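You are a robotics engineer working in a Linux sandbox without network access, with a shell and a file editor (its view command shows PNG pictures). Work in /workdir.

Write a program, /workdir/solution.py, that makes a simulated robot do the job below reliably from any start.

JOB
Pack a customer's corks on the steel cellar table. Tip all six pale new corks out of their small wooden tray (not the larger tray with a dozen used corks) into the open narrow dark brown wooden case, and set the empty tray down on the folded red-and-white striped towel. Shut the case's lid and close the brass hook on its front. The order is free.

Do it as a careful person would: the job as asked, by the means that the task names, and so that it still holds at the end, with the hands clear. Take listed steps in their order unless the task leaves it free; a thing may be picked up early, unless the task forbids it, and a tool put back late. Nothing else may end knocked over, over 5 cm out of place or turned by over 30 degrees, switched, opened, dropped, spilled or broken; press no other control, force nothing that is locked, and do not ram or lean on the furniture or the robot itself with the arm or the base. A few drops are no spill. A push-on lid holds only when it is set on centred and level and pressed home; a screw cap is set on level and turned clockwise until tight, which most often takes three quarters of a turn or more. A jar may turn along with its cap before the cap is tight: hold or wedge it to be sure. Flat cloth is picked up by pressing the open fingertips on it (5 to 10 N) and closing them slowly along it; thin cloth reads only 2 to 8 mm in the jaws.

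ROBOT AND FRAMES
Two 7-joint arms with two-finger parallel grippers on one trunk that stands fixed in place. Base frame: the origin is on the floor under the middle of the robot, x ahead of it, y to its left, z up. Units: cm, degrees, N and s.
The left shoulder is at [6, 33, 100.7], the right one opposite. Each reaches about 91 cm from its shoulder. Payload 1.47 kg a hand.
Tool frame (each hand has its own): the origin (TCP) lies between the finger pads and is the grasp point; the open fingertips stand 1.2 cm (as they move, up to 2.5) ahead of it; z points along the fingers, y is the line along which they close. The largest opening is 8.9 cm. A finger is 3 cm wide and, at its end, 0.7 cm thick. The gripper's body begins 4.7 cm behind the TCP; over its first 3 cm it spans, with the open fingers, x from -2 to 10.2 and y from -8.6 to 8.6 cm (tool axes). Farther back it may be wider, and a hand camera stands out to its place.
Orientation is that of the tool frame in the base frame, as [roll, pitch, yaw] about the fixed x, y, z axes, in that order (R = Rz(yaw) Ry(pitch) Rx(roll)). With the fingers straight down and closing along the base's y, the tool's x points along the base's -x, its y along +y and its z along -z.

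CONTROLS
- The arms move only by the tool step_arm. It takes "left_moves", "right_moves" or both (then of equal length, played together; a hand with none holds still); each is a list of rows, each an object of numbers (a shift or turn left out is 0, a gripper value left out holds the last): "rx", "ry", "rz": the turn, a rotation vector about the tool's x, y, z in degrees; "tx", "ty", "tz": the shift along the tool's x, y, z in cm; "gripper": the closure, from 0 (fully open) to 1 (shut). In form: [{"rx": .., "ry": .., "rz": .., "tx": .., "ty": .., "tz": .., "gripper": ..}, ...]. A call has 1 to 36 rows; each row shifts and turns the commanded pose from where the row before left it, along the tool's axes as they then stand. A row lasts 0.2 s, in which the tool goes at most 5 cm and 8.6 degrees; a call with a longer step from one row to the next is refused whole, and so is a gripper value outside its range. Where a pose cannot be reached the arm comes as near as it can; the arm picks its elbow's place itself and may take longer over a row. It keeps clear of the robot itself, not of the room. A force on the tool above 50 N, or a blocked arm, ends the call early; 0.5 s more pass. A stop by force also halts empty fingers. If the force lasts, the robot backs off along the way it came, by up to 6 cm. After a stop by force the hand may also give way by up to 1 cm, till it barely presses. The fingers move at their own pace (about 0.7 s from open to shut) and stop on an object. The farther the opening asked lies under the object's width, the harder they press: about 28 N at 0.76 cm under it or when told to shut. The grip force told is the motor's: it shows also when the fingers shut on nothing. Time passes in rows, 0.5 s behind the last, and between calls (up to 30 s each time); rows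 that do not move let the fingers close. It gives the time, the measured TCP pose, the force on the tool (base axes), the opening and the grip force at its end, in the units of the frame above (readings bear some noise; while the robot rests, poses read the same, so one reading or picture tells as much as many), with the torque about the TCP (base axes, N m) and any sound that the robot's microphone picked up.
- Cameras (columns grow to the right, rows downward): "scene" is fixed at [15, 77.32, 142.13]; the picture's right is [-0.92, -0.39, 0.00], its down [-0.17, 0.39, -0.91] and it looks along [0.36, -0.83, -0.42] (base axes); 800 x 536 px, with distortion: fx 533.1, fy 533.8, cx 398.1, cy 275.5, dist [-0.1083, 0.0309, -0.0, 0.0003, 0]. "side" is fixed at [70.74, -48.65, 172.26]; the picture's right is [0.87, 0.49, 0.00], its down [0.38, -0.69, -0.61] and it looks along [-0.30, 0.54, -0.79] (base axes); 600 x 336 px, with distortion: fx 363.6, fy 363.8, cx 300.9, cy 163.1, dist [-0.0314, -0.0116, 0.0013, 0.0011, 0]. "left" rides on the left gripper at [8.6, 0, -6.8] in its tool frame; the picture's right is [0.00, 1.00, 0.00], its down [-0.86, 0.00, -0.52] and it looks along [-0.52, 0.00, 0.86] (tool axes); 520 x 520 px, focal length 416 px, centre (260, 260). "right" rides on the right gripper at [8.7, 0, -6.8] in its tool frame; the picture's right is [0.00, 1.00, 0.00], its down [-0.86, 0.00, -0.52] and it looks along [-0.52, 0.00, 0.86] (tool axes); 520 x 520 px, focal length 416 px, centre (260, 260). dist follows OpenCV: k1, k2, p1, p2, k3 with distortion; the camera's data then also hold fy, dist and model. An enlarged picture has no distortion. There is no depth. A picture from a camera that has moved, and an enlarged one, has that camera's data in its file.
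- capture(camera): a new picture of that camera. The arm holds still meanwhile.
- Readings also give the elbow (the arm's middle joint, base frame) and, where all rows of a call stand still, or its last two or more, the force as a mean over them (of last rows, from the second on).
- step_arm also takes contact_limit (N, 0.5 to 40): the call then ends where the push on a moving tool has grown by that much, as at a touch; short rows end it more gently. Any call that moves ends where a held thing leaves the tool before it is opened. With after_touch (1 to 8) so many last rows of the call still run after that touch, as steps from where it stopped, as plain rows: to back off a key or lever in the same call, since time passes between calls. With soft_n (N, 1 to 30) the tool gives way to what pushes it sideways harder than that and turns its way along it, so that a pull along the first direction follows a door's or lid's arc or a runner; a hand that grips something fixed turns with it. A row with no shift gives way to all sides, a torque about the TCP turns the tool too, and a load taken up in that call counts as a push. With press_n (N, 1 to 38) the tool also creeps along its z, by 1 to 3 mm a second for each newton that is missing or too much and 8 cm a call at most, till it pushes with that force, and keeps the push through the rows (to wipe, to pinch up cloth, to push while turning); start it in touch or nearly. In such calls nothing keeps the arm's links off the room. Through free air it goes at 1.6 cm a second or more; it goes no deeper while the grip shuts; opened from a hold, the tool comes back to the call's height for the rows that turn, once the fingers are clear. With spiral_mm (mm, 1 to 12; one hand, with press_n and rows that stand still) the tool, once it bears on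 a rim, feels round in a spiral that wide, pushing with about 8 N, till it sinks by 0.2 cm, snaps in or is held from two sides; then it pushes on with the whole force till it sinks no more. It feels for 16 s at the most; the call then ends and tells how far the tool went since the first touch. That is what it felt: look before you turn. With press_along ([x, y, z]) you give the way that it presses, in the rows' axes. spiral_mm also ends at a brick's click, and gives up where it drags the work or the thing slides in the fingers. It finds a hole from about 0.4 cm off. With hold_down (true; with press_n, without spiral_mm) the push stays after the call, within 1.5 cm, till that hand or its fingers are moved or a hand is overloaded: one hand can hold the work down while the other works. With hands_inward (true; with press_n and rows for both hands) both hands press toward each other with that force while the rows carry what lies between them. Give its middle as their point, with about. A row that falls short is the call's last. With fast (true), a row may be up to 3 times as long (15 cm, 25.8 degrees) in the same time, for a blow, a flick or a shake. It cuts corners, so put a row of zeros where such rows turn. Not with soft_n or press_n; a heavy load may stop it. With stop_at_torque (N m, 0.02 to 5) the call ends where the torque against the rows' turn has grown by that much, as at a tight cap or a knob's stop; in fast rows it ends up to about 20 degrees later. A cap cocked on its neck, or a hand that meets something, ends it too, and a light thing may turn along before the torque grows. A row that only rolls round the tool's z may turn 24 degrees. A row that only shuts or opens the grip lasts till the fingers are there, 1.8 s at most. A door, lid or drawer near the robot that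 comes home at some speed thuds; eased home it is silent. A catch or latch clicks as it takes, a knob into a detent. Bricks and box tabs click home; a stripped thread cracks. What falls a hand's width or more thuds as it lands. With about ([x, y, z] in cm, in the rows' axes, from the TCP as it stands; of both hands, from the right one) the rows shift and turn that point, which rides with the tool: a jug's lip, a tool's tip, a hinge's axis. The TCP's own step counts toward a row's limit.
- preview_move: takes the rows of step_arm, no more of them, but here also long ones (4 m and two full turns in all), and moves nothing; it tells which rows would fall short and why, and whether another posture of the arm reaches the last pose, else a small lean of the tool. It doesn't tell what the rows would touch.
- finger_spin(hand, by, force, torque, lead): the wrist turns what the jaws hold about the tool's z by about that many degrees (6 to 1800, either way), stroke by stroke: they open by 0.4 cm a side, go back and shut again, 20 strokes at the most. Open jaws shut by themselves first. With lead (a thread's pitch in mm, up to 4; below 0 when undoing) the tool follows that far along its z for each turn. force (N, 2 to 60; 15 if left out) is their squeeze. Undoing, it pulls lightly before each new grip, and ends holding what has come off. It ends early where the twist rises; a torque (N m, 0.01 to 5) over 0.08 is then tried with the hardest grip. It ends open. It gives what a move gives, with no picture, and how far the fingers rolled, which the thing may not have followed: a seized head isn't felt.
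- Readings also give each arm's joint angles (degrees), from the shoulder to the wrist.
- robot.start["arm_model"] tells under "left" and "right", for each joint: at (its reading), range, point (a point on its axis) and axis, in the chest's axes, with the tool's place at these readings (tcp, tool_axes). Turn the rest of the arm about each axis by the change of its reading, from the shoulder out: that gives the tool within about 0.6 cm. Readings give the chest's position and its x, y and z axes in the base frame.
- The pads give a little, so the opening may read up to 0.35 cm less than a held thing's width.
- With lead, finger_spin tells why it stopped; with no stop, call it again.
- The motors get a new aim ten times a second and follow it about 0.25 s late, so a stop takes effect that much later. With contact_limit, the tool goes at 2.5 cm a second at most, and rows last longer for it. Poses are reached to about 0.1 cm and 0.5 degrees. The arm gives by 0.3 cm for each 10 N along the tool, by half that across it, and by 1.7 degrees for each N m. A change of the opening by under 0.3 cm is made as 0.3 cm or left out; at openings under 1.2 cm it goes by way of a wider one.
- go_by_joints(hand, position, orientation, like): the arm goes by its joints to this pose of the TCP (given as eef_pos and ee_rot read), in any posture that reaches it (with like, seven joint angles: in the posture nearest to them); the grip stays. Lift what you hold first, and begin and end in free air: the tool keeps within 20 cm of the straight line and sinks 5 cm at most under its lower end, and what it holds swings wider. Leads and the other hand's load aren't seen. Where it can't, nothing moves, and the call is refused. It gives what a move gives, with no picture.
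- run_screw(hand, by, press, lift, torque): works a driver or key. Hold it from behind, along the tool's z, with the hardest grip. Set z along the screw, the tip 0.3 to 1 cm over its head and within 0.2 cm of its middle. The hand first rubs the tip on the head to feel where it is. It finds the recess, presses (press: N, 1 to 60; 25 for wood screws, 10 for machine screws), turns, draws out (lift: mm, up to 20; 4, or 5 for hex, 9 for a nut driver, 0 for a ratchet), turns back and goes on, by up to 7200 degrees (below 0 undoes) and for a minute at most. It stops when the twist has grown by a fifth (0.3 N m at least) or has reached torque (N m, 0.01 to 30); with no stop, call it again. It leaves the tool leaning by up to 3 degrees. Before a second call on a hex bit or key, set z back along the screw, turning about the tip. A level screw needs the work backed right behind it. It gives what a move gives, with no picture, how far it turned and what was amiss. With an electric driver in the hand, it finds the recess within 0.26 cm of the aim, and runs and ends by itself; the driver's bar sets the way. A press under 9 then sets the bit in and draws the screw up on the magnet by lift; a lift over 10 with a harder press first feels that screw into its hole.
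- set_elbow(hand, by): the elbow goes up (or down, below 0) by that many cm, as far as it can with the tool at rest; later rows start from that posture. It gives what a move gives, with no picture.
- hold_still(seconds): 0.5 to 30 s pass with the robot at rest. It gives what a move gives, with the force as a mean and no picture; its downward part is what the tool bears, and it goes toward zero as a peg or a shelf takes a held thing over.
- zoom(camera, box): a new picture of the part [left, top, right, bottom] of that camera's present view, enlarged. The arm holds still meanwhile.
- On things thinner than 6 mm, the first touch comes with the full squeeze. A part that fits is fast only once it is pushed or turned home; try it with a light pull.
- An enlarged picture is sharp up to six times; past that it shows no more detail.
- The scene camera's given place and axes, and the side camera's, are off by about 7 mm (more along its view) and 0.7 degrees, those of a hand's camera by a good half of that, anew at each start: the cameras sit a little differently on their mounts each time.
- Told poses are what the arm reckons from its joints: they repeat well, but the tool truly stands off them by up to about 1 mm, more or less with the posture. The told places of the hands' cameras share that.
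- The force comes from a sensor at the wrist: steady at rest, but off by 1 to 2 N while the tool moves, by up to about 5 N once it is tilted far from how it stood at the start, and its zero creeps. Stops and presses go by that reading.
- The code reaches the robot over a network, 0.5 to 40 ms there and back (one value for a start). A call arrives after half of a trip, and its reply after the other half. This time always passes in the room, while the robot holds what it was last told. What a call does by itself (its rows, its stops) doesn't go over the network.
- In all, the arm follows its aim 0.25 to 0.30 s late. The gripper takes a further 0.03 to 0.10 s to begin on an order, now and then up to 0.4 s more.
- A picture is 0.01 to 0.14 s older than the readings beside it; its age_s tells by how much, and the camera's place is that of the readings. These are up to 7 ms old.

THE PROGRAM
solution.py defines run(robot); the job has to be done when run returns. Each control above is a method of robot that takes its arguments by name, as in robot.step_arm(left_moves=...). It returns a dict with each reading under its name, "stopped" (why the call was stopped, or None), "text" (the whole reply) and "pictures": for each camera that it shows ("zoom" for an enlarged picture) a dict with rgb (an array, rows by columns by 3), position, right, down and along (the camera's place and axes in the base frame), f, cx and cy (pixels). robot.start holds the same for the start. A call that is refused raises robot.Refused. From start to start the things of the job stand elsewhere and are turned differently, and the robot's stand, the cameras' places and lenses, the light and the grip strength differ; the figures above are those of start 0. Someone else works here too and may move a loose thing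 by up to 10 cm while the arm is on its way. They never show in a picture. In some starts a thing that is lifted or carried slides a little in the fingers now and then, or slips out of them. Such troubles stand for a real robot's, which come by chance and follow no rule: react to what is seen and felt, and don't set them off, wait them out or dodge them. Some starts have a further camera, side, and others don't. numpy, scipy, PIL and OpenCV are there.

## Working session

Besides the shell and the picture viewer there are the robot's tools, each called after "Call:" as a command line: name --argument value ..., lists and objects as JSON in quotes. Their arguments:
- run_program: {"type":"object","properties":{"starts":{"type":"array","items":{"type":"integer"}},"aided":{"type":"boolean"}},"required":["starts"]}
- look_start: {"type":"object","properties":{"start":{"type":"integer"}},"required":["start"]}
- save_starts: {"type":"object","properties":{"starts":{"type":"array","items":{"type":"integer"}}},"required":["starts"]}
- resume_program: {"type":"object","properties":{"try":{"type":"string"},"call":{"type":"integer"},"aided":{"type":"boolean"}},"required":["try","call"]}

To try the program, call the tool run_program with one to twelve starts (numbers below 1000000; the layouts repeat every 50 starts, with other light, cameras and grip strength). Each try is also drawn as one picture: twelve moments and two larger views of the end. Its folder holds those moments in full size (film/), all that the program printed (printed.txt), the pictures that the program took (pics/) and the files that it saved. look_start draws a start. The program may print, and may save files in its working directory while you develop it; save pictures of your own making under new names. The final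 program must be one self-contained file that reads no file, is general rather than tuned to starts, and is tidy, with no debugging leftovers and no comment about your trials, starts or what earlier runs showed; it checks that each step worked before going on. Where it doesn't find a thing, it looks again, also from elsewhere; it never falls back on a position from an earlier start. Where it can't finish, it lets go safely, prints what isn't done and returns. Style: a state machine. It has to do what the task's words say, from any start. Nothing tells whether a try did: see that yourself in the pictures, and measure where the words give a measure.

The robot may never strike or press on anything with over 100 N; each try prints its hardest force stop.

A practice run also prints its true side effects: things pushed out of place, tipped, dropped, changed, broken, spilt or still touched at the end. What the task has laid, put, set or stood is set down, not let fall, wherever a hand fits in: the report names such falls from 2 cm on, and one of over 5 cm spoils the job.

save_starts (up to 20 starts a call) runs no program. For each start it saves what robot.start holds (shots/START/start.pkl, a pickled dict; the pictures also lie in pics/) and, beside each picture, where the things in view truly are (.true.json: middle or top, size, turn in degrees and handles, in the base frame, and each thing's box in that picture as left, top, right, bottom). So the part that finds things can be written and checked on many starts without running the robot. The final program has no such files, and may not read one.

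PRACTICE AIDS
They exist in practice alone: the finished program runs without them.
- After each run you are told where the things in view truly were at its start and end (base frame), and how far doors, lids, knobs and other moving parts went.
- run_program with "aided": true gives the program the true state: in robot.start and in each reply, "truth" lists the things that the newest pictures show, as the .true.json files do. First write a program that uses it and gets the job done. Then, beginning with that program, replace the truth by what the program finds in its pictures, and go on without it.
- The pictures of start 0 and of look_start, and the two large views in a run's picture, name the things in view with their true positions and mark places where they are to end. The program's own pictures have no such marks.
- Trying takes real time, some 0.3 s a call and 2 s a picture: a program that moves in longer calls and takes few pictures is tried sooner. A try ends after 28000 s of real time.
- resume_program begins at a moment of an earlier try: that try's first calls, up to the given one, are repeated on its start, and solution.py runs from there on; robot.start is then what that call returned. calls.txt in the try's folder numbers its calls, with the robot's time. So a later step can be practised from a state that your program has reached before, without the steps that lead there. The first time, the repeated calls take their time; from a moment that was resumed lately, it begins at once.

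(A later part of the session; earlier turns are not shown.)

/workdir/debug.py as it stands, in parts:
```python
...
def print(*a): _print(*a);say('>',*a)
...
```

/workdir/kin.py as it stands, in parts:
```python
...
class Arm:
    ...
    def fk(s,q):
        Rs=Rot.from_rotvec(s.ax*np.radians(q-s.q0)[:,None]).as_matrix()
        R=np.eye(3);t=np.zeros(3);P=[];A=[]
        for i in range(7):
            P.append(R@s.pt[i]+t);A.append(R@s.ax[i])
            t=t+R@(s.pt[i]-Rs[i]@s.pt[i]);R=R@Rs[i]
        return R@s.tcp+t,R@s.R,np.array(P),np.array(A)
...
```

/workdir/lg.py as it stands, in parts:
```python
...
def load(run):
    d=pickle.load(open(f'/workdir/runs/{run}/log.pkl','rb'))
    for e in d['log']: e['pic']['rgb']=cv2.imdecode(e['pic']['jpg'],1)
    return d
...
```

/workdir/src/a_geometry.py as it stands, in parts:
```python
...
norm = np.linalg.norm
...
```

```bash
cd /workdir && cat src/c_things.py src/d_finding.py
```

```text
# ---------------------------------------------------------------- the hands' own shape

FULL_WIDTH = 8.88
BLACK = np.array([[-4.0, 0, 0], [0, -5.0, 0]])

# The outline of one finger as its hand's camera sees it, in the tool frame: start, end, inward.
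OPEN_FINGER = [((1.6, 5.17, -0.7), (1.6, 5.17, 0.6), -Y), ((1.4, 4.7, 1.105), (1.4, 5.05, 1.105), -Z),
               ((1.1, 4.44, 0.95), (-0.9, 4.44, 0.942), -Z), ((-1.39, 4.44, 0.4), (-1.39, 4.44, -1.5), X)]
SHUT_FINGER = [((1.4, 0.2, 2.343), (1.4, 0.55, 2.343), -Z), ((1.6, 0.606, 1.8), (1.6, 0.606, 0.45), -Y),
               ((1.0, 0.8, 0.976), (1.0, 1.2, 0.976), -Z), ((1.0, 1.273, 0.7), (1.0, 1.273, -1.3), -Y)]

HAND = [Box((-3.3, 3.3), (-6, 6), (-15, -4.7)), Box((-5.9, -3.3), (-2.5, 2.5), (-12.5, -8.4)),
        Box((3.3, 11.6), (-1.3, 1.3), (-10, -6.5))]


def fingertip(width):
    """How far the fingertips stand ahead of the TCP at an opening."""
    return 2.5 - 5.5 * (1 - np.sqrt(1 - (width / 13.8) ** 2))


def fingers(width):
    half, tip = width / 2, fingertip(width)
    parts = [((half - 0.15, half + 1.55), (tip - 4.5, tip + 0.15)), ((half / 2, half + 3.5), (-8, tip - 3.3))]
    return [Box((-1.8, 1.8), sorted(side * np.array(y)), z) for side in (-1, 1) for y, z in parts]


def camera_mount(shots, white):
    """The correction of a hand camera's told pose, from pairs of (picture, tool pose), open and shut."""
    sights = []
    for (picture, tool), finger in zip(shots, (OPEN_FINGER, SHUT_FINGER)):
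        edges = np.vstack([segment(*np.multiply(line, (1, side, 1)), 0.06) for line in finger for side in (-1, 1)])
        edges = moved(inv(camera_pose(picture)) @ tool, edges)
        sights.append((View(picture, np.eye(4), white), Shape(lambda eye, edges=edges: edges, BLACK)))
    match = fit(sights, np.eye(4), (0.35, 0.35, 0.45, 0.35, 0.35, 0.35), search=9)
    return match._replace(pose=inv(match.pose))


# ---------------------------------------------------------------- the things

TABLE = 88.0
ON_TABLE = np.array([1, 1, 0, 0, 0, 2.5])
OFF_LEVEL = np.array([0, 0, 1, 4, 4, 0])

# The case's frame: origin under its middle, x toward the hinge, y to the left, z up.
BODY = Box((-5.5, 5.5), (-12.5, 12.5), (0, 7.5))
HOOK_SWEEP = Box((-8.5, -5.5), (-2.2, 6.3), (1.8, 7.3))
RIM, LID_OPEN = 7.5, 105
LID = Box((-11.2, -0.2), (-12.5, 12.5), (0, 1.6))
TAB = Box((-13, -11.2), (-10, -5), (0.9, 1.4))
PIN = Box((-12.6, -11.2), (-0.7, 0.7), (-0.2, 1.3))
DARK = np.array([[-4.5, 0, 0], [0, 8.0, 0]])
BROWN = (-3.5, 0.2, 0.0), (-0.7, 0.8, 0.6)

# The tray's frame: origin under its middle, y along its longer side.
TRAY = Box((-6.5, 6.5), (-7.5, 7.5), (0, 2.2))
LOADED_TRAY = Box((-6.8, 6.8), (-7.8, 7.8), (0, 2.8))
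WALL = 0.6
PALE = np.array([[8.0, 0, 0], [0, 0, 12.0]])
WOOD = (-1.25, 0.05, 0.22), (1.8, 0.75, 0.85)

# The hook's frame: origin on its pivot, axes those of the case when it is closed.
HOOK_ARM = Box((-1.2, -0.2), (0.9, 1.6), (0.5, 5.3))
HOOK_HEAD = Box((-1.2, -0.2), (-0.6, 1.6), (4.6, 5.3))
BRASS = np.array([[3.0, 0, 0], [0, 0, 6.0]])

CORKS, CORK_LENGTH, CORK_WIDTH = 6, 4.4, 2.4
SHADED_CORK = (-2.6, 0.2, 0.5), (-0.8, 0.9, 1.3)
WINE = (-2.6, 0.4, -0.7), (0.0, 3.0, 0.08)

TOWEL_TOP = TABLE + 1.7
RED = (-2.4, 0.8, -0.4), (1.0, 3.0, 0.45)


def hinge(angle):
    return shift(5.7, 0, RIM) @ turn(y=angle)


def hook_pivot(angle):
    return shift(-5.5, 0, 4.5) @ turn(x=-angle)


def case_blocks(angle=LID_OPEN):
    return [BODY, LID.at(hinge(angle)), TAB.at(hinge(angle)), PIN.at(hinge(angle)), HOOK_SWEEP]


def joint_shape(blocks, others, contrast, rounding=0.15):
    """The common silhouette of some blocks, but for where other blocks lie beside it."""
    def edges(eye):
        lines = np.vstack([silhouette(block, eye, rounding) for block in blocks])
        beside = lines[:, :3] - 0.3 * lines[:, 6:]
        return lines[~np.any([block.crossed(eye, beside, 9) for block in blocks + others], 0)]

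    return Shape(edges, contrast)


def case_shape(angle=LID_OPEN):
    blocks = case_blocks(angle)
    return joint_shape(blocks[:2], blocks[2:], DARK)


def tray_edges(eye):
    edges = [silhouette(TRAY, eye)]
    for quarter in range(4):
        wall = turn(z=90 * quarter)
        out, half = (7.5, 5.5) if quarter % 2 else (6.5, 6.5)
        edges.append(moved(wall, segment((out - WALL, -half, 2.2), (out - WALL, half, 2.2), X)))
        if place(inv(wall), eye)[0] > out:
            edges.append(moved(wall, segment((out, -half, 2.2), (out, half, 2.2), -X)))
    return np.vstack(edges)


TRAY_SHAPE = Shape(tray_edges, PALE)




# ---------------------------------------------------------------- finding the things

NOTHING = Match(None, 0, 0)


def best_of(matches):
    return max([NOTHING, *matches], key=lambda match: (match.quality - 0.35) * min(match.seen, 0.8))


def sure(match):
    return match.quality > 0.42 and match.seen > 0.15


def ring(half_x, half_y, height):
    points = grid(np.linspace(-half_x, half_x, 7), np.linspace(-half_y, half_y, 7), [height])
    return points[(np.abs(points[:, :2]) > [half_x - 0.01, half_y - 0.01]).any(1)]


def share(view, likeness, points):
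    """How much of a colour there is at those of the points that the view shows."""
    points = points[view.shows(points)]
    return sample(likeness, view.project(points)).mean() if len(points) else 0.0


def level_poses(view, height, headings, spacing):
    """Level poses all over the part of the table that a view shows."""
    places = grid(np.arange(25, 95, spacing), np.arange(-65, 55, spacing), [height])
    places = places[view.frames(view.project(places))]
    steps = np.zeros((len(places), len(headings), 6))
    steps[..., :3], steps[..., 5] = places[:, None], headings
    return twist(steps.reshape(-1, 6))


def fit_case(view, guess, angle, spread=0.5):
    return fit([(view, case_shape(angle))], guess, spread * ON_TABLE)


def find_case(view, angle):
    poses = level_poses(view, TABLE, np.arange(-40, 41, 10), 1.3)
    if not len(poses):
        return NOTHING
    lid = place(hinge(angle), grid((-10, -6, -2), (-11, -4, 4, 11), [0.8]))
    inside = np.vstack([grid((-4.5, 0, 4.5), (-11.3, -6, 6, 11.3), (1, 6.5)), lid])
    around = case_shape(angle).edges(view.eye - poses[:, :3, 3].mean(0))[::6]
    guesses = candidates(view, view.likeness(BROWN), inside, around[:, :3] - 1.5 * around[:, 6:], poses)
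    return best_of(fit_case(view, guess, angle, 1.5) for guess in guesses)


def lid_angle(view, case):
    """The lid's angle and the match of the case that together fit the picture best."""
    angles = (0, 5, 10, 17, 25, 40, 60, 80, 95, LID_OPEN)
    matches = [fit([(view, case_shape(angle))], case, 0.5 * ON_TABLE, search=3) for angle in angles]
    return max(zip(angles, matches), key=lambda pair: pair[1].quality)


def hook_closed(view, case):
    shape = joint_shape([HOOK_ARM, HOOK_HEAD], [], BRASS, 0.05)
    match = fit([(view, shape)], case @ hook_pivot(0), (0.08, 0.08, 0.05, 6, 0, 0))
    return match.quality > 0.55 and abs(difference(case, match.pose)[3]) < 6


def fit_tray(view, guess, spread=0.6):
    """Fit a tray that stands on something; it is taken as level where it nearly is."""
    match = fit([(view, TRAY_SHAPE)], guess, spread * (ON_TABLE + OFF_LEVEL), search=8)
    x, y, z = match.pose[:3, 3]
    support = min((TABLE, TOWEL_TOP, TABLE + RIM), key=lambda height: abs(height - z))
    if abs(z - support) < 0.85 and slope(match.pose) < 3.5:
        level = shift(x, y, support) @ turn(z=heading(match.pose))
        return fit([(view, TRAY_SHAPE)], level, 0.3 * ON_TABLE, search=3)
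    return match


def as_small_tray(view, match):
    """Mark a match down unless it is wood inside, ends at its walls and holds no wine-stained corks."""
    wood = view.likeness(WOOD)
    floor = place(match.pose, grid(np.arange(-5, 5.1, 0.3), np.arange(-6, 6.1, 0.3), [2]))
    contrast = share(view, wood, floor) - share(view, wood, place(match.pose, ring(8, 9, 1.5)))
    stained = share(view, view.likeness(WINE), floor) > 0.003
    return match._replace(quality=0 if stained else match.quality * smooth(contrast / 0.5))


def find_tray(view, height):
    poses = level_poses(view, height, np.arange(0, 180, 10), 1.0)
    guesses = candidates(view, view.likeness(WOOD), ring(5.6, 6.6, 2), ring(8, 9, 1.5), poses)
    rough = best_of(as_small_tray(view, fit([(view, TRAY_SHAPE)], guess, 1.2 * ON_TABLE)) for guess in guesses)
    return rough if rough is NOTHING else as_small_tray(view, fit_tray(view, rough.pose, 0.4))


def plan_view(view, likeness, plane, half_x, half_y, cell):
    """A colour as it lies on the plane of a frame: the points, its likeness there, and which are seen."""
    rows, columns = np.arange(-half_x, half_x + 0.01, cell), np.arange(-half_y, half_y + 0.01, cell)
    points = place(plane, grid(rows, columns, [0]))
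    seen = np.float32(view.shows(points)).reshape(len(rows), len(columns))
    points = points.reshape(seen.shape + (3,))
    return points, sample(likeness, view.project(points)) * seen, seen


def stencil(length, width, angle, cell, size):
    """A turned rectangle in the middle of a square plan of cells."""
    cells = grid(*[np.arange(-size, size + 1) * cell] * 2)
    margin = (np.array([length, width]) / 2 - np.abs(cells @ turn(z=angle)[:2, :2])).min(1)
    return np.float32(np.clip(margin / cell + 0.5, 0, 1)).reshape(2 * size + 1, -1)


def correlate(plan, kernel):
    return cv2.filter2D(plan, -1, kernel, borderType=cv2.BORDER_CONSTANT)


def find_towel(view):
    cell, best, best_score = 0.4, NOTHING, 0
    points, red, seen = plan_view(view, view.likeness(RED), shift(60, 5, TOWEL_TOP - 0.6), 40, 55, cell)
    evidence = (cv2.morphologyEx(red, cv2.MORPH_CLOSE, np.ones((7, 7))) - 0.2) * seen
    for angle in range(0, 90, 3):
        square = cv2.GaussianBlur(stencil(15, 15, angle, cell, 30), (0, 0), 2) * (cell / 15) ** 2
        scores = correlate(evidence, square)
        spot = np.unravel_index(scores.argmax(), scores.shape)
        if scores[spot] > best_score:
            best_score, shown = scores[spot], correlate(seen, square)[spot]
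            best = Match(shift(*points[spot]) @ turn(z=angle), best_score / max(shown, 0.25), shown)
    return best


def count_corks(view, case):
    """How many corks can be told apart inside the case; some may lie under others."""
    cell, size = 0.2, 20
    walls = [Box((-5.5, -4.8), (-12.5, 12.5), (0, RIM)), Box((-5.5, 5.5), (11.8, 12.5), (0, RIM)),
             Box((-5.5, 5.5), (-12.5, -11.8), (0, RIM))]
    view = view.behind([wall.at(case) for wall in walls])
    _, cork, seen = plan_view(view, view.likeness(WOOD, SHADED_CORK), case @ shift(z=2.2), 5.2, 12.2, cell)
    stencils = [stencil(CORK_LENGTH, CORK_WIDTH, angle, cell, size) for angle in range(0, 180, 15)]
    stencils.append(stencil(CORK_WIDTH, CORK_WIDTH, 0, cell, size))

    def best_spot(others):
        taken = np.zeros(np.add(cork.shape, 2 * size), np.float32)
        for kind, row, column in others:
            taken[row:row + 2 * size + 1, column:column + 2 * size + 1] += cv2.dilate(stencils[kind], np.ones((3, 3)))
        evidence = cork * (taken[size:-size, size:-size] < 0.5) - (seen - cork) - 0.02
        gains = np.array([correlate(evidence, kernel) for kernel in stencils]) * cell ** 2
        return np.unravel_index(gains.argmax(), gains.shape), gains.max()

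    spots = []
    while len(spots) < CORKS:
        spot, gain = best_spot(spots)
        if gain < 2:
            break
        spots.append(spot)
        for index in range(len(spots)):
            spots[index] = best_spot(spots[:index] + spots[index + 1:])[0]
    return len(spots)
```

```bash
cd /workdir && cat debug.py rep.py lg.py dev.py build.sh kin.py
```

```text
import pickle,time,traceback
LOG=[];TXT=[];CUR={}
def say(*a): TXT.append(' '.join(str(x) for x in a))
def f1(v): return np.round(np.asarray(v,float),1).tolist()
def _truth(name):
    for t in CUR.get('truth') or []:
        if t['name']==name: return t
_look=Job.look
def _picture(self):
    r=self.robot.capture(camera=self.side);CUR['truth']=r.get('truth');pic=dict(r['pictures'][self.side]);pic['jpg']=cv2.imencode('.png',pic.pop('rgb'))[1];j=CUR['job']
    LOG.append(dict(tag=CUR.get('state'),cam=self.side,pic=pic,truth=r.get('truth') or [],t=self.readings['t'],mount=self.mount,white=self.white,case=j.case,tray=j.tray,towel=j.towel,lid=j.lid,grips=(j.left.grip,j.right.grip),read={k:v for k,v in self.readings.items() if k not in('pictures','truth','text','arm_model')}))
    o=f"  #{len(LOG)-1} {self.side[0]}"
    for n in('presentation case','folded tea towel','cork tray'):
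        t=_truth(n)
        if not t: continue
        held=[a for a in(j.left,j.right) if a.grip is not None]
        if n=='cork tray' and held:
            CUR.pop(n,0);L=held[0].load;d=place(inv(L),t['centre'])-[0,0,1.1]
            if np.abs(d).max()>.45 or abs(slope(L)-t['tilt'])>3.5: o+=f" SLID {f1(d)} tilt {t['tilt']} vs {slope(L):.0f}"
            continue
        v=np.r_[t['centre'],t['yaw']/5,t['tilt']/5]
        if n in CUR and np.abs(v-CUR[n]).max()>.35: o+=f" {n[-5:]} MOVED {f1(v[:3]-CUR[n][:3])} yaw {5*(v[3]-CUR[n][3]):.0f} tilt {t['tilt']}"
        CUR[n]=v
    say(o);return r['pictures'][self.side]
Arm.picture=_picture
_sure=sure
def sure(m):
    r=_sure(m)
    o=f" [{m.quality:.2f} {m.seen:.2f}{'' if r else ' NO'}]"
    if not TXT[-1].endswith(o): TXT[-1]+=o
    return r
def _wrap(name,what=None):
    f=getattr(Job,name)
    def g(self,*a):
        r=f(self,*a);w=what or a[1];t=_truth({'case':'presentation case','tray':'cork tray','towel':'folded tea towel'}[w]);P=getattr(self,w)
        TXT[-1]+=f' {w}'+('' if r else ' FAIL')
        if t and P is not None and r: TXT[-1]+=str(f1(np.r_[place(P,[0,0,1.1])[:2]-t['centre'][:2],(heading(P)-t['yaw']+45)%90-45]))
        return r
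    setattr(Job,name,g)
_wrap('see_case','case');_wrap('see_tray','tray');_wrap('see_towel','towel');_wrap('still_there')
def _state(name):
    f=getattr(Job,name)
    def g(self):
        CUR['state']=name;say(name,self.left.readings['t'])
        try: return f(self)
        except Exception as e: say('  !!',repr(e));raise
    g.__name__=name;setattr(Job,name,g)
for n in STATES: _state(n)
_play=Arm.play
class _R:
    def __init__(s,r): s.r=r;s.start=r.start;s.Refused=r.Refused
    def capture(s,**k): return s.r.capture(**k)
    def step_arm(s,**k):
        r=s.r.step_arm(**k);h='left' if 'left_moves' in k else 'right'
        if r.get('heard') or r['stopped'] or np.abs(r[h+'_force']).max()>6: say('   ',h[0],r['t'],f1(r[h+'_force']),r[h+'_width'],r.get('heard') or '',(r['stopped'] or '')[:70])
        return r
_print=print
def print(*a): _print(*a);say('>',*a)
def run(robot):
    j=CUR['job']=Job(_R(robot))
    try: j.work()
    except Exception: say(traceback.format_exc());raise
    finally:
        say('end',j.left.readings['t'],'cpu',round(time.process_time()))
        open('debug.txt','w').write('\n'.join(TXT)+'\n');pickle.dump(dict(log=LOG),open('log.pkl','wb'))
import sys,glob,re
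for f in sorted(glob.glob(f'/workdir/runs/{sys.argv[1]}_*/debug.txt')):
    L=open(f).read().split('\n');o=[];seq=[]
    for l in L:
        if l and l[0] not in ' >': seq.append(l.split()[0]);continue
        big=[x for x in re.findall(r'(?:case|tray)\[([^\]]*)\]',l) if max(abs(float(v))/k for v,k in zip(x.split(','),(.55,.55,1.5)))>1]
        big+=[x for x in re.findall(r'towel\[([^\]]*)\]',l) if max(abs(float(v)) for v in x.split(',')[:2])>1.3]
        low=[q for q in re.findall(r'\[(\d\.\d\d) ',l) if float(q)<.5]
        F=re.match(r'    [lr] \S+ \[([^\]]*)\]',l);hard=F and max(abs(float(v)) for v in F.group(1).split(','))>8
        if big or low or hard or re.search('MOVED|SLID|FAIL|NO\]|!!|Not |File|Error',l) or (F and 'stopped in' not in l and not(seq[-1]=='pour' and 'thud' in l)): o.append(f'   {seq[-1]} '+l.strip()[:150])
    std='calibrate survey pick carry take pour set_down count shut hook hook end'
    s=' '.join(seq);print(f.split('/')[-2],'std' if s==std else 'std+steady' if s==std.replace('carry','carry steady') else s,re.findall(r'corks \d','\n'.join(L)),L[-2]);
    if o: print('\n'.join(o))
import pickle,cv2,numpy as np,sys
def load(run):
    d=pickle.load(open(f'/workdir/runs/{run}/log.pkl','rb'))
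    for e in d['log']: e['pic']['rgb']=cv2.imdecode(e['pic']['jpg'],1)
    return d
def sheet(ims,cols,scale,out='/workdir/v/a.png'):
    o=[]
    for name,im in ims:
        im=cv2.resize(im[:,:,::-1],None,fx=scale,fy=scale,interpolation=cv2.INTER_AREA if scale<1 else cv2.INTER_CUBIC).copy()
        cv2.putText(im,name,(3,14),0,.45,(0,255,0),1);o.append(im)
    h=max(i.shape[0] for i in o);w=max(i.shape[1] for i in o)
    M=np.zeros(((len(o)+cols-1)//cols*h,cols*w,3),np.uint8)
    for k,i in enumerate(o): M[k//cols*h:k//cols*h+i.shape[0],k%cols*w:k%cols*w+i.shape[1]]=i
    cv2.imwrite(out,M)
if __name__=='__main__':
    ims=[]
    for a in sys.argv[3:]:
        run,tags=a.split(':');d=load(run)
        for i,e in enumerate(d['log']):
            if e['tag'] in tags.split(',') or str(i) in tags.split(','): ims.append((f"{run[-8:]} {i} {e['tag']} {e['cam'][0]}",e['pic']['rgb']))
    sheet(ims,int(sys.argv[1]),float(sys.argv[2]))
import glob,os,pickle,sys,time,lg
for f in sorted(glob.glob('/workdir/src/[a-e]_*.py')): exec(open(f).read())
def toolpose(e,h=None):
    r=e['read'];h=h or e['cam'];return frame(Rotation.from_euler('xyz',r[h+'_ee_rot'],degrees=True).as_matrix(),r[h+'_eef_pos'])
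def mkview(e,mount,white):
    o='left' if e['cam']=='right' else 'right'
    bl=[b.at(toolpose(e)) for b in fingers(e['read'][e['cam']+'_width'])]+[b.at(toolpose(e,o)) for b in HAND+fingers(e['read'][o+'_width'])]
    return View(e['pic'],camera_pose(e['pic'])@mount,white,bl)
def things(e):
    tr={t['name']:t for t in e['truth']};o={}
    if 'presentation case' in tr:
        t=tr['presentation case'];o['case']=shift(*t['centre'][:2],88)@turn(z=t['yaw']+90)
    if 'sommelier case lid' in tr: o['lid']=tr['sommelier case lid']['now']
    if 'sommelier case hook' in tr: o['hook']=tr['sommelier case hook']['now']
    if 'cork tray' in tr:
        t=tr['cork tray'];o['tray']=shift(*t['centre'])@shift(z=-1.1)@turn(z=t["yaw"]+90);o["tilt"]=t['tilt']
    if 'folded tea towel' in tr:
        t=tr['folded tea towel'];o['towel']=shift(*t['centre'][:2],89.7)@turn(z=t['yaw'])
    o['corks']=np.array([t['centre']+[t['tilt'],t['yaw']] for t in e['truth'] if t['name']=='new cork'])
    return o
def err(a,b): 
    d=np.r_[a[:3,3]-b[:3,3],(heading(a)-heading(b)+90)%180-90];return d
RUNS=[os.path.basename(r) for r in sorted(glob.glob('/workdir/runs/01[12]_*'))]
def calib(d,cam):
    es=[[e for e in d['log'] if e['cam']==cam and e['tag']==t][0] for t in('survey','survey_shut')]
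    white=white_of(es[0]['pic']['rgb']);return camera_mount([(e['pic'],toolpose(e)) for e in es],white),white
#!/bin/bash
cd /workdir
cat src/[a-g]_*.py > solution.py
if [ "$1" != final ]; then
  python3 - <<'P' >> solution.py
import re
s=open('/workdir/src/g_job.py').read()
print("\nSTATES="+repr(sorted(set(re.findall(r'self\.(\w+)\b(?!\()',s))&set(re.findall(r'def (\w+)\(self\):',s))-{'grip_on_table','grip_on_case'})))
P
  cat debug.py >> solution.py
  [ -n "$2" ] && cat "$2" >> solution.py
fi
python3 -c "import solution" && python3 -m pyflakes solution.py 2>/dev/null | head
import numpy as np,pickle
from base import *
class Arm:
    def __init__(s,start,h):
        m=start['arm_model'][h]; s.h=h
        A=np.array(start['chest axes']).T; c=np.array(start['chest position'])
        s.q0=np.array(m['at']); s.lo,s.hi=np.array(m['range']).T
        s.pt=np.array(m['point'])@A.T+c; s.ax=np.array(m['axis'])@A.T
        s.ax/=np.linalg.norm(s.ax,axis=1)[:,None]
        s.tcp=A@m['tcp']+c; s.R=Rot.from_matrix(A@np.array(m['tool_axes']).T).as_matrix()
    def fk(s,q):
        Rs=Rot.from_rotvec(s.ax*np.radians(q-s.q0)[:,None]).as_matrix()
        R=np.eye(3);t=np.zeros(3);P=[];A=[]
        for i in range(7):
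            P.append(R@s.pt[i]+t);A.append(R@s.ax[i])
            t=t+R@(s.pt[i]-Rs[i]@s.pt[i]);R=R@Rs[i]
        return R@s.tcp+t,R@s.R,np.array(P),np.array(A)
    def ik(s,p,R,q,it=60):
        q=np.array(q,float)
        for _ in range(it):
            c,Q,P,A=s.fk(q)
            e=np.r_[p-c,20*Rot.from_matrix(R@Q.T).as_rotvec()]
            if np.linalg.norm(e)<0.02:break
            J=np.vstack([np.cross(A,c-P).T,20*A.T])
            dq=np.degrees(J.T@np.linalg.solve(J@J.T+1.0*np.eye(6),e))
            q=np.clip(q+dq*min(1,20/np.abs(dq).max()),s.lo+2,s.hi-2)
        return q,np.linalg.norm(e)
S0=pickle.load(open('shots/0/start.pkl','rb'))
L=Arm(S0,'left');Rr=Arm(S0,'right')
if __name__=='__main__':
    np.set_printoptions(precision=1,suppress=True,linewidth=150)
    for a in (L,Rr):
        p,R,P,A=a.fk(np.zeros(7)); print(p,R,P,A,sep='\n')
    print(Rr.fk(np.array([-52.7, -46.6, 50.9, 120.5, 38.9, 68.1, -11.3]))[:3])
    exec(open('explore.py').read())
    p,R=look([0,-1,-0.001],[45,-12,123],36)
    rng=np.random.default_rng(0)
    for k in range(25):
        q,e=L.ik(p,R,rng.uniform(L.lo,L.hi)*0.6)
        if e<0.1: print(q,L.fk(q)[2][3])
```

```bash
cd /workdir && cat runs/014_start7/debug.txt | head -70; ls runs/014_start7; python3 lg.py 3 0.8 014_start7:4,5,11,12,13,16
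```

```text
calibrate 0.0
  #0 l
  #1 l
  #2 r
  #3 r
survey 7.9
  #4 r [0.71 1.00] tray[-0.2, 0.1, -0.5] [0.38 0.53 NO] case FAIL
  #5 l [0.85 0.55] case[-0.2, -0.1, -0.3] [0.71 1.00] towel[-0.5, -0.2, 0.0]
pick 14.6
  #6 r [0.69 1.00] tray[-0.1, 0.1, -0.4]
  #7 r [0.69 0.48] tray[-0.2, 0.0, -0.6]
  #8 l [0.74 0.63] case[-0.2, -0.1, -0.2]
carry 29.2
  #9 l [0.77 0.56] case[-0.2, -0.1, -0.2]
    r 42.1 [0.0, 0.8, -1.1] 0.59  stopped in row 8 (right hand): the force on the tool changed by as muc
take 42.1
  #10 l [0.68 0.65]
  #11 l [0.75 0.39] tray[-0.0, -0.2, -0.5]
pour 53.4
  #12 r [0.76 0.08 NO] case FAIL
  !! Setback('the case is not in sight')
> pour: the case is not in sight
recover 54.7
    l 56.2 [0.0, -0.5, 0.4] 0.59  stopped in row 2 (left hand): the force on the tool changed by as much
survey 60.0
  #13 r [0.70 0.49] tray[-0.1, 0.1, -0.2] [0.97 0.02 NO] case FAIL
  #14 l [0.87 0.46] case[-0.3, -0.1, -0.2] [0.70 1.00] towel[-0.9, -0.2, 0.0]
steady 68.2
  #15 r [0.76 0.46] tray[0.9, -1.0, -0.2]
  #16 r [0.75 0.46] tray[0.9, -1.0, -0.2]
  !! Setback('the right arm fell short of its aim')
> steady: the right arm fell short of its aim
recover 74.0
survey 74.8
  #17 r [0.72 0.51] tray[-0.1, 0.0, -0.2] [0.62 0.11 NO] case FAIL
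  #18 l [0.86 0.46] case[-0.2, -0.1, -0.3] [0.71 1.00] towel[-0.5, -0.2, 0.0]
steady 80.5
  #19 r [0.73 0.49] tray[0.9, -1.0, -0.3]
  #20 r [0.74 0.49] tray[0.9, -1.0, -0.2]
  !! Setback('the right arm fell short of its aim')
> steady: the right arm fell short of its aim
recover 86.8
survey 87.5
  #21 r [0.72 0.52] tray[-0.1, 0.0, -0.2] [0.70 0.10 NO] case FAIL
  #22 l [0.84 0.46] case[-0.2, -0.1, -0.3] [0.71 1.00] towel[-0.5, -0.2, 0.0]
steady 93.2
  #23 r [0.69 0.54] tray[-0.1, 0.0, -0.4]
  !! Setback('the right arm fell short of its aim')
> steady: the right arm fell short of its aim
recover 97.7
survey 98.4
  #24 r [0.73 0.53] tray[-0.1, 0.0, -0.2] [0.70 0.17] case[22.6, 1.1, 2.8]
  #25 l [0.71 1.00] towel[-0.5, -0.2, 0.0]
steady 104.2
  #26 r [0.71 0.57] tray[-0.1, 0.0, -0.3]
  !! Setback('the right arm fell short of its aim')
> steady: the right arm fell short of its aim
recover 107.4
survey 108.2
  #27 r [0.70 0.54] tray[-0.1, 0.0, -0.2] [0.82 0.14 NO] case FAIL
  #28 l [0.85 0.46] case[-0.2, -0.1, -0.2] [0.71 1.00] towel[-0.5, -0.2, 0.0]
steady 114.1
  #29 r [0.73 0.54] tray[-0.1, -0.0, -0.2]
  !! Setback('the right arm fell short of its aim')
> steady: the right arm fell short of its aim
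recover 118.0
survey 118.7
  #30 r [0.72 0.54] tray[-0.1, 0.0, -0.2] [0.85 0.13 NO] case FAIL
  #31 l [0.85 0.46] case[-0.3, -0.1, -0.2] [0.70 1.00] towel[-0.5, -0.2, 0.0]
steady 126.3
calls.txt
debug.txt
film
film.png
log.pkl
pics
printed.txt
solution.py
```

View /workdir/v/a.png

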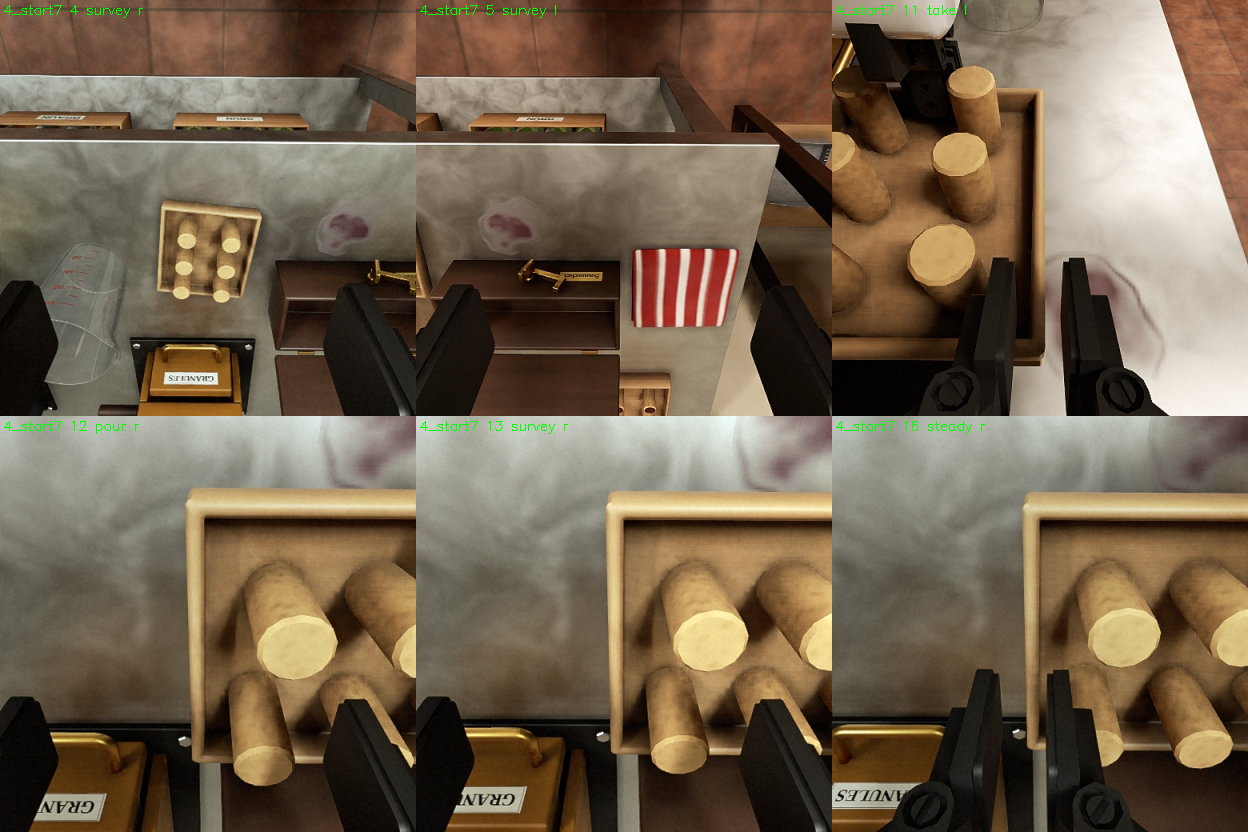

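```bash
cd /workdir && python3 - <<'P'
import lg,numpy as np
d=lg.load('014_start7')
for i,e in enumerate(d['log'][:20]):
    r=e['read'];print(i,e['tag'],e['cam'],r['t'],r['right_eef_pos'],r['right_ee_rot'],r['right_joint angles'],r['right_elbow'],r.get('stopped'))
import kin
print(kin.Rr.lo,kin.Rr.hi)
P
sed -n 25,50p runs/014_start7/calls.txt | cut -c1-300
```

```text
0 calibrate left 2.4 [28.48, -14.58, 128.46] [180.0, 0.1, -179.9] [50.3, -20.0, -6.8, 81.4, -2.7, 118.4, -137.5] [3.19, -37.4, 130.01] None
1 calibrate left 3.8 [28.47, -14.58, 128.46] [180.0, 0.1, -179.9] [50.3, -20.0, -6.8, 81.4, -2.7, 118.4, -137.5] [3.19, -37.4, 130.01] None
2 calibrate right 6.5 [41.97, -20.03, 120.0] [180.0, 0.0, -179.9] [45.5, -14.0, -20.4, 91.7, -4.9, 101.5, -155.5] [5.69, -35.9, 130.31] None
3 calibrate right 7.9 [41.96, -20.04, 120.0] [180.0, 0.0, -179.9] [45.5, -14.1, -20.4, 91.7, -5.0, 101.4, -155.4] [5.7, -35.99, 130.28] None
4 survey right 9.3 [42.08, -19.98, 120.02] [180.0, 0.0, -179.9] [45.5, -13.9, -20.5, 91.5, -4.9, 101.4, -155.5] [5.71, -35.91, 130.3] None
5 survey left 14.6 [42.07, -19.98, 120.02] [180.0, 0.0, -179.9] [45.5, -13.9, -20.4, 91.6, -4.9, 101.4, -155.5] [5.71, -35.91, 130.3] None
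6 pick right 22.2 [59.21, -19.35, 104.14] [-179.8, 0.0, 83.2] [38.9, 16.1, -29.3, 86.5, 8.0, 79.7, -74.2] [17.41, -27.09, 127.58] None
7 pick right 25.4 [56.31, -18.92, 96.15] [179.9, -0.1, 83.8] [41.1, 11.4, -27.6, 105.3, 5.9, 64.5, -72.4] [15.39, -27.99, 128.5] None
8 pick left 29.2 [56.33, -18.89, 91.17] [179.9, -0.1, 83.4] [40.2, 14.4, -26.5, 110.1, 7.6, 57.1, -73.1] [16.51, -27.2, 127.89] None
9 carry left 38.6 [69.36, -10.77, 101.77] [-180.0, 0.3, 179.8] [21.5, 52.8, -7.2, 29.9, 5.7, 97.3, -162.0] [30.89, -23.89, 114.29] None
10 take left 43.9 [69.38, -10.69, 98.71] [179.8, 0.2, 179.8] [22.4, 47.0, -7.0, 45.3, 5.2, 87.7, -162.4] [29.3, -24.12, 116.9] None
11 take left 47.5 [69.38, -10.7, 98.71] [179.9, 0.2, 179.8] [22.4, 47.0, -7.0, 45.3, 5.2, 87.7, -162.3] [29.3, -24.12, 116.9] None
12 pour right 54.7 [69.18, -10.76, 102.37] [179.8, 0.2, 179.9] [20.2, 58.2, -5.4, 18.7, 4.9, 102.9, -161.4] [32.08, -23.91, 111.7] None
13 survey right 60.8 [68.97, -10.88, 103.11] [179.7, 0.3, 179.9] [20.4, 55.7, -5.3, 22.0, 4.6, 101.9, -161.5] [31.58, -23.99, 112.89] None
14 survey left 68.2 [68.95, -10.86, 103.11] [179.7, 0.3, 179.9] [20.4, 55.5, -5.3, 22.4, 4.6, 101.8, -161.5] [31.6, -24.0, 113.0] None
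15 steady right 70.5 [68.86, -10.89, 103.41] [179.7, 0.4, 179.9] [20.4, 55.2, -5.2, 22.6, 4.5, 101.9, -161.4] [31.5, -24.01, 113.1] None
16 steady right 72.2 [68.86, -10.89, 103.4] [179.7, 0.4, 179.9] [20.4, 55.2, -5.2, 22.6, 4.5, 101.9, -161.4] [31.5, -24.01, 113.1] None
17 survey right 76.1 [68.63, -10.97, 104.01] [179.7, 0.5, 179.9] [20.2, 53.7, -3.7, 24.2, 3.2, 101.6, -161.2] [31.19, -24.09, 113.8] None
18 survey left 80.5 [68.63, -10.97, 103.99] [179.7, 0.5, 179.9] [20.2, 53.7, -3.7, 24.2, 3.2, 101.6, -161.2] [31.19, -24.09, 113.8] None
19 steady right 82.8 [68.57, -11.08, 104.39] [179.6, 0.7, 179.9] [19.8, 51.3, -1.8, 27.9, 1.5, 100.0, -160.9] [30.71, -24.29, 114.89] None
[-175. -116. -175.   -3. -175.  -95. -175.] [175. 118. 175. 181. 175. 178. 175.]
25 42.1 s step_arm
26 43.9 s step_arm
27 43.9 s capture
28 47.5 s step_arm
29 47.5 s capture
30 48.4 s step_arm
31 50.4 s step_arm
32 51.3 s step_arm
33 52.3 s step_arm
34 53.4 s step_arm
35 54.7 s step_arm
36 54.7 s capture
37 56.2 s step_arm
38 57.1 s step_arm
39 59.3 s step_arm
40 60.0 s step_arm
41 60.8 s step_arm
42 60.8 s capture
43 68.2 s step_arm
44 68.2 s capture
45 70.5 s step_arm
46 70.5 s capture
47 72.2 s step_arm
48 72.3 s capture
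49 74.0 s step_arm
50 74.8 s step_arm
```

```bash
cd /workdir && python3 - <<'P'
import lg,numpy as np,pickle,json,glob
import kin
np.set_printoptions(precision=1,suppress=True,linewidth=170)
a=kin.Rr
p,R,P,A=a.fk(np.zeros(7));print(p,R,P,A,sep='\n')
for q in ([21.5, 52.8, -7.2, 29.9, 5.7, 97.3, -162.0],[20.2, 58.2, -5.4, 18.7, 4.9, 102.9, -161.4],[20.4, 55.7, -5.3, 22.0, 4.6, 101.9, -161.5],[22.4, 47.0, -7.0, 45.3, 5.2, 87.7, -162.4],[20,58,-5,0,5,103,-161]):
    p,R,P,A=a.fk(np.array(q));print(p,(P[5]-p)@R,np.linalg.norm(P[5]-P[1]),P[1])
for k in range(30):
    s=pickle.load(open(f'shots/{k}/start.pkl','rb'))
    T={}
    for f in glob.glob(f'shots/{k}/pics/*.true.json'):
        j=json.load(open(f));j=j if isinstance(j,list) else j.get('things',j)
        for t in j:T[t['name']]=t
    print(k,s['chest position'],[ (np.round(T[n]['centre'][:2],0).tolist(),round(T[n]['yaw'])) if n in T else None for n in('presentation case','cork tray','folded tea towel')])
P
```

```text
[ -4.1 -33.  188.9]
[[-1. -0. -0.]
 [ 0. -1.  0.]
 [-0.  0.  1.]]
[[  6.  -33.  100.7]
 [  6.  -33.  100.7]
 [  6.  -33.  130. ]
 [ 11.3 -33.  130. ]
 [  3.5 -33.  164.2]
 [  3.5 -33.  164.2]
 [ -4.1 -33.  173.9]]
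[[ 0.  0.  1.]
 [-0.  1.  0.]
 [ 0.  0.  1.]
 [ 0.  1. -0.]
 [-0.  0.  1.]
 [ 0.  1. -0.]
 [-0.  0.  1.]]
[ 69.3 -10.7 101.7] [  7.2  -2.4 -24.7] 64.76310780011482 [  6.  -33.  100.7]
[ 69.2 -10.8 102.4] [  7.2  -2.4 -24.7] 64.83926130164326 [  6.  -33.  100.7]
[ 69.  -10.9 103.1] [  7.2  -2.4 -24.7] 64.88078302401922 [  6.  -33.  100.7]
[ 69.4 -10.7  98.7] [  7.2  -2.3 -24.7] 63.65713184685745 [  6.  -33.  100.7]
[ 69.6  -9.6 115.6] [  7.2  -2.5 -24.7] 63.59881852898777 [  6.  -33.  100.7]
0 [0.01, 0.01, 100.68] [([55.0, 3.0], -90), ([49.0, -19.0], 6), ([61.0, 27.0], -89)]
1 [-0.01, 0.0, 100.69] [([53.0, -2.0], -90), ([65.0, -29.0], -6), ([53.0, 20.0], 90)]
2 [0.02, -0.0, 100.69] [([53.0, -2.0], -90), ([65.0, -27.0], 102), ([53.0, 20.0], 90)]
3 [-0.01, -0.0, 100.68] [([59.0, -8.0], -90), ([65.0, -32.0], 7), ([55.0, 16.0], -108)]
4 [0.01, 0.0, 100.72] [([63.0, -7.0], -90), ([59.0, -30.0], 90), ([63.0, 15.0], 90)]
5 [0.01, -0.02, 100.7] [([59.0, -2.0], -90), ([56.0, -24.0], 169), ([64.0, 22.0], -178)]
6 [-0.0, 0.01, 100.71] [([52.0, -2.0], -90), ([51.0, -25.0], 86), ([61.0, 22.0], -79)]
7 [-0.0, -0.0, 100.69] [([71.0, 3.0], -90), ([64.0, -20.0], 174), ([71.0, 25.0], 90)]
8 [-0.01, -0.03, 100.72] [([45.0, -7.0], -90), ([60.0, -36.0], -2), ([45.0, 15.0], 90)]
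9 [-0.01, -0.01, 100.7] [([64.0, -7.0], -90), ([64.0, -29.0], 180), ([61.0, 17.0], 96)]
10 [0.01, -0.01, 100.69] [([62.0, -2.0], -90), ([62.0, -24.0], -180), ([62.0, 20.0], 90)]
11 [-0.01, -0.01, 100.71] [([51.0, -2.0], -90), ([51.0, -24.0], -180), ([51.0, 20.0], 90)]
12 [0.0, 0.01, 100.7] [([64.0, 3.0], -90), ([64.0, -19.0], 180), ([64.0, 25.0], 90)]
13 [0.01, 0.0, 100.71] [([70.0, -2.0], -90), ([61.0, -23.0], -4), ([70.0, 20.0], 90)]
14 [-0.01, -0.01, 100.69] [([63.0, 3.0], -90), ([58.0, -18.0], -179), ([63.0, 25.0], 90)]
15 [-0.0, 0.0, 100.71] [([53.0, -2.0], -90), ([53.0, -24.0], -180), ([53.0, 20.0], 90)]
16 [0.02, -0.01, 100.69] [([64.0, -0.0], -90), ([58.0, -24.0], -89), ([57.0, 26.0], 134)]
17 [0.01, 0.0, 100.67] [([45.0, 3.0], -90), ([58.0, -23.0], -72), ([45.0, 25.0], 90)]
18 [0.03, -0.0, 100.7] [([46.0, -2.0], -90), ([46.0, -24.0], -180), ([48.0, 22.0], -3)]
19 [-0.01, 0.0, 100.7] [([46.0, -2.0], -90), ([46.0, -24.0], -180), ([54.0, 23.0], -114)]
20 [-0.03, -0.0, 100.7] [([55.0, 3.0], -90), ([55.0, -19.0], -180), ([55.0, 25.0], 90)]
21 [0.01, -0.0, 100.69] [([58.0, -7.0], -90), ([55.0, -30.0], 11), ([58.0, 15.0], 90)]
22 [0.01, 0.0, 100.7] [([57.0, -2.0], -90), ([57.0, -24.0], 180), ([57.0, 20.0], 90)]
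23 [0.02, 0.01, 100.69] [([50.0, 3.0], -90), ([56.0, -19.0], -9), ([57.0, 27.0], 63)]
24 [0.02, 0.0, 100.69] [([51.0, -7.0], -90), ([43.0, -29.0], 91), ([51.0, 15.0], 90)]
25 [-0.0, 0.01, 100.7] [([53.0, -2.0], -90), ([53.0, -24.0], -180), ([53.0, 20.0], 90)]
26 [-0.01, 0.01, 100.71] [([67.0, -2.0], -90), ([58.0, -24.0], 0), ([67.0, 20.0], 90)]
27 [0.01, -0.01, 100.71] [([54.0, -7.0], -90), ([54.0, -29.0], -180), ([54.0, 15.0], 90)]
28 [0.0, 0.01, 100.69] [([51.0, -12.0], -80), ([59.0, -34.0], -180), ([63.0, 14.0], 94)]
29 [-0.02, -0.01, 100.7] [([66.0, 3.0], -90), ([65.0, -20.0], -170), ([62.0, 27.0], 107)]
```

```bash
cd /workdir && ls runs; cat runs/014_start0/debug.txt | head -50; grep -l -i "left the tool\|leaves\|slip" runs/*/printed.txt runs/*/debug.txt 2>/dev/null; cat runs/014_start0/printed.txt
```

```text
003_start0
004_start0
005_start0
006_start0
007_start7
008_start8
009_start1
009_start2
009_start7
009_start8
011_start19
011_start2
011_start28
011_start3
011_start4
011_start5
011_start6
011_start8
012_start10
012_start11
012_start12
012_start17
012_start2
012_start28
012_start3
012_start4
012_start8
012_start9
013_start9
014_start0
014_start1
014_start17
014_start2
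014_start4
014_start5
014_start7
014_start8
calibrate 0.0
  #0 l
  #1 l
  #2 r
  #3 r
survey 7.8
  #4 r [0.71 1.00] tray[-0.1, 0.0, -0.3] [0.80 0.40] case[0.0, 0.0, 0.3]
  #5 l [0.71 1.00] towel[-0.0, 0.2, -1.0]
pick 15.6
  #6 r [0.71 1.00] tray[-0.1, 0.1, -0.3]
  #7 r [0.69 0.50] tray[-0.2, 0.1, -0.3]
  #8 l [0.70 0.66] case[0.2, -0.1, -0.1]
carry 28.3
    r 31.1 [-0.7, -0.7, 0.2] 0.0  stopped in row 7 (right hand): the held thing left the tool; the comma
  !! Setback('the tray slipped out of the right hand')
> carry: the tray slipped out of the right hand
recover 31.1
survey 33.8
  #9 r [0.70 1.00] tray[-0.0, -0.0, 0.1] [0.77 0.39] case[0.1, 0.0, 0.2]
  #10 l [0.71 1.00] towel[-0.0, 0.2, -1.0]
pick 43.1
  #11 r [0.68 1.00] tray[-0.2, 0.1, 0.2]
  #12 r [0.73 0.48] tray[-0.2, 0.1, 0.2]
  #13 l [0.68 0.65] case[0.2, -0.1, -0.1]
carry 55.5
  #14 l [0.72 0.57] case[0.2, -0.1, -0.2]
    r 68.1 [-0.6, 0.0, -1.5] 0.6  stopped in row 8 (right hand): the force on the tool changed by as muc
take 68.1
  #15 l [0.62 0.61]
  #16 l [0.71 0.42] tray[0.0, 0.2, -0.5]
pour 80.7
  #17 r [0.66 0.34] case[-0.1, 0.3, -0.6]
    l 88.4 [0.3, 0.0, 0.3] 0.0  stopped in row 5 (left hand): the held thing left the tool; the comman
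  !! Setback('the tray slipped out of the left hand')
> pour: the tray slipped out of the left hand
recover 88.4
survey 91.1
  #18 r [0.70 0.62] tray[0.0, 0.0, -0.2] [0.76 0.24] case[0.0, 0.0, 0.1]
  #19 l [0.71 1.00] towel[-0.0, 0.2, -1.0]
steady 104.5
  #20 r [0.71 0.96] tray[-0.1, 0.1, -0.5]
  #21 r [0.70 0.45] tray[-0.0, -0.0, -0.3]
take 114.0
  #22 l [0.61 0.61]
  #23 l [0.75 0.35] tray[-0.1, 0.1, -0.3]
pour 126.7
  #24 r [0.65 0.34] case[-0.1, 0.3, -0.6]
  #25 r [0.63 0.79] case[-0.1, 0.3, -0.4] [0.76 0.60]
    l 145.6 [-0.5, -0.2, -0.8] 0.6 thud, thud 
set_down 150.5
runs/011_start2/printed.txt
runs/011_start4/printed.txt
runs/012_start17/printed.txt
runs/014_start0/printed.txt
runs/014_start0/debug.txt
carry: the tray slipped out of the right hand
pour: the tray slipped out of the left hand
corks 5
Done: tip the corks into the case
Done: set the tray down on the towel
Done: shut the lid
Done: close the hook
```

```bash
cd /workdir && for r in 011_start2 011_start4 012_start17; do echo == $r; grep -n -i -B6 -A2 "left the tool\|leaves\|slip" runs/$r/printed.txt | cut -c1-220 | head -30; done; cat runs/014_start0/calls.txt | sed -n 18,28p
```

```text
== 011_start2
1:STOP stopped in row 5 (right hand): the held thing left the tool; the commanded pose is now the measured one
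2-None right at [ 59.71 -30.52 101.55] err [ 0.01  0.07 -5.65] 0.4 q [54.3, 21.0, -61.9, 94.1, 19.3, 76.1, -112.8] F [-0.1, 0.0, 0.0] t 16.1
3-lift16 16.1  inhand [  1.7   0.7 -10.4] tilt 0 vs 0 w 0.0
== 011_start4
1-lift2 16.1  inhand [ 0.1  0.1 -2.2] tilt 0 vs 0 w 0.23
2:STOP stopped in row 1 (right hand): the held thing left the tool; the commanded pose is now the measured one
3-None right at [ 53.03 -32.76  93.46] err [ 3.000e-02 -1.000e-02 -1.374e+01] 0.4 q [27.1, 2.3, -27.2, 120.1, 1.6, 57.8, -90.8] F [0.2, 0.0, -0.1] t 16.6
4-lift16 16.6  inhand [ 0.1  0.1 -2.3] tilt 0 vs 0 w 0.0
== 012_start17
1:right 17.2 err [12.5 -0.  -8.8] stopped in row 6 (right hand): the held thing left the tool;
2-lifted 17.2  inhand [ 3.1  2.9 -1.8] tilt 0 vs 0 w 0.0
3-LOST 17.2
4:right 31.0 err [12.4  0.  -8.7] stopped in row 6 (right hand): the held thing left the tool;
5-lifted 31.0  inhand [ 3.   3.  -1.8] tilt 0 vs 0 w 0.0
6-LOST 31.0
18 25.5 s step_arm
19 27.4 s step_arm
20 28.3 s step_arm
21 28.4 s capture
22 31.1 s step_arm
23 32.1 s step_arm
24 33.8 s step_arm
25 37.5 s step_arm
26 37.6 s capture
27 43.1 s step_arm
28 43.1 s capture
```

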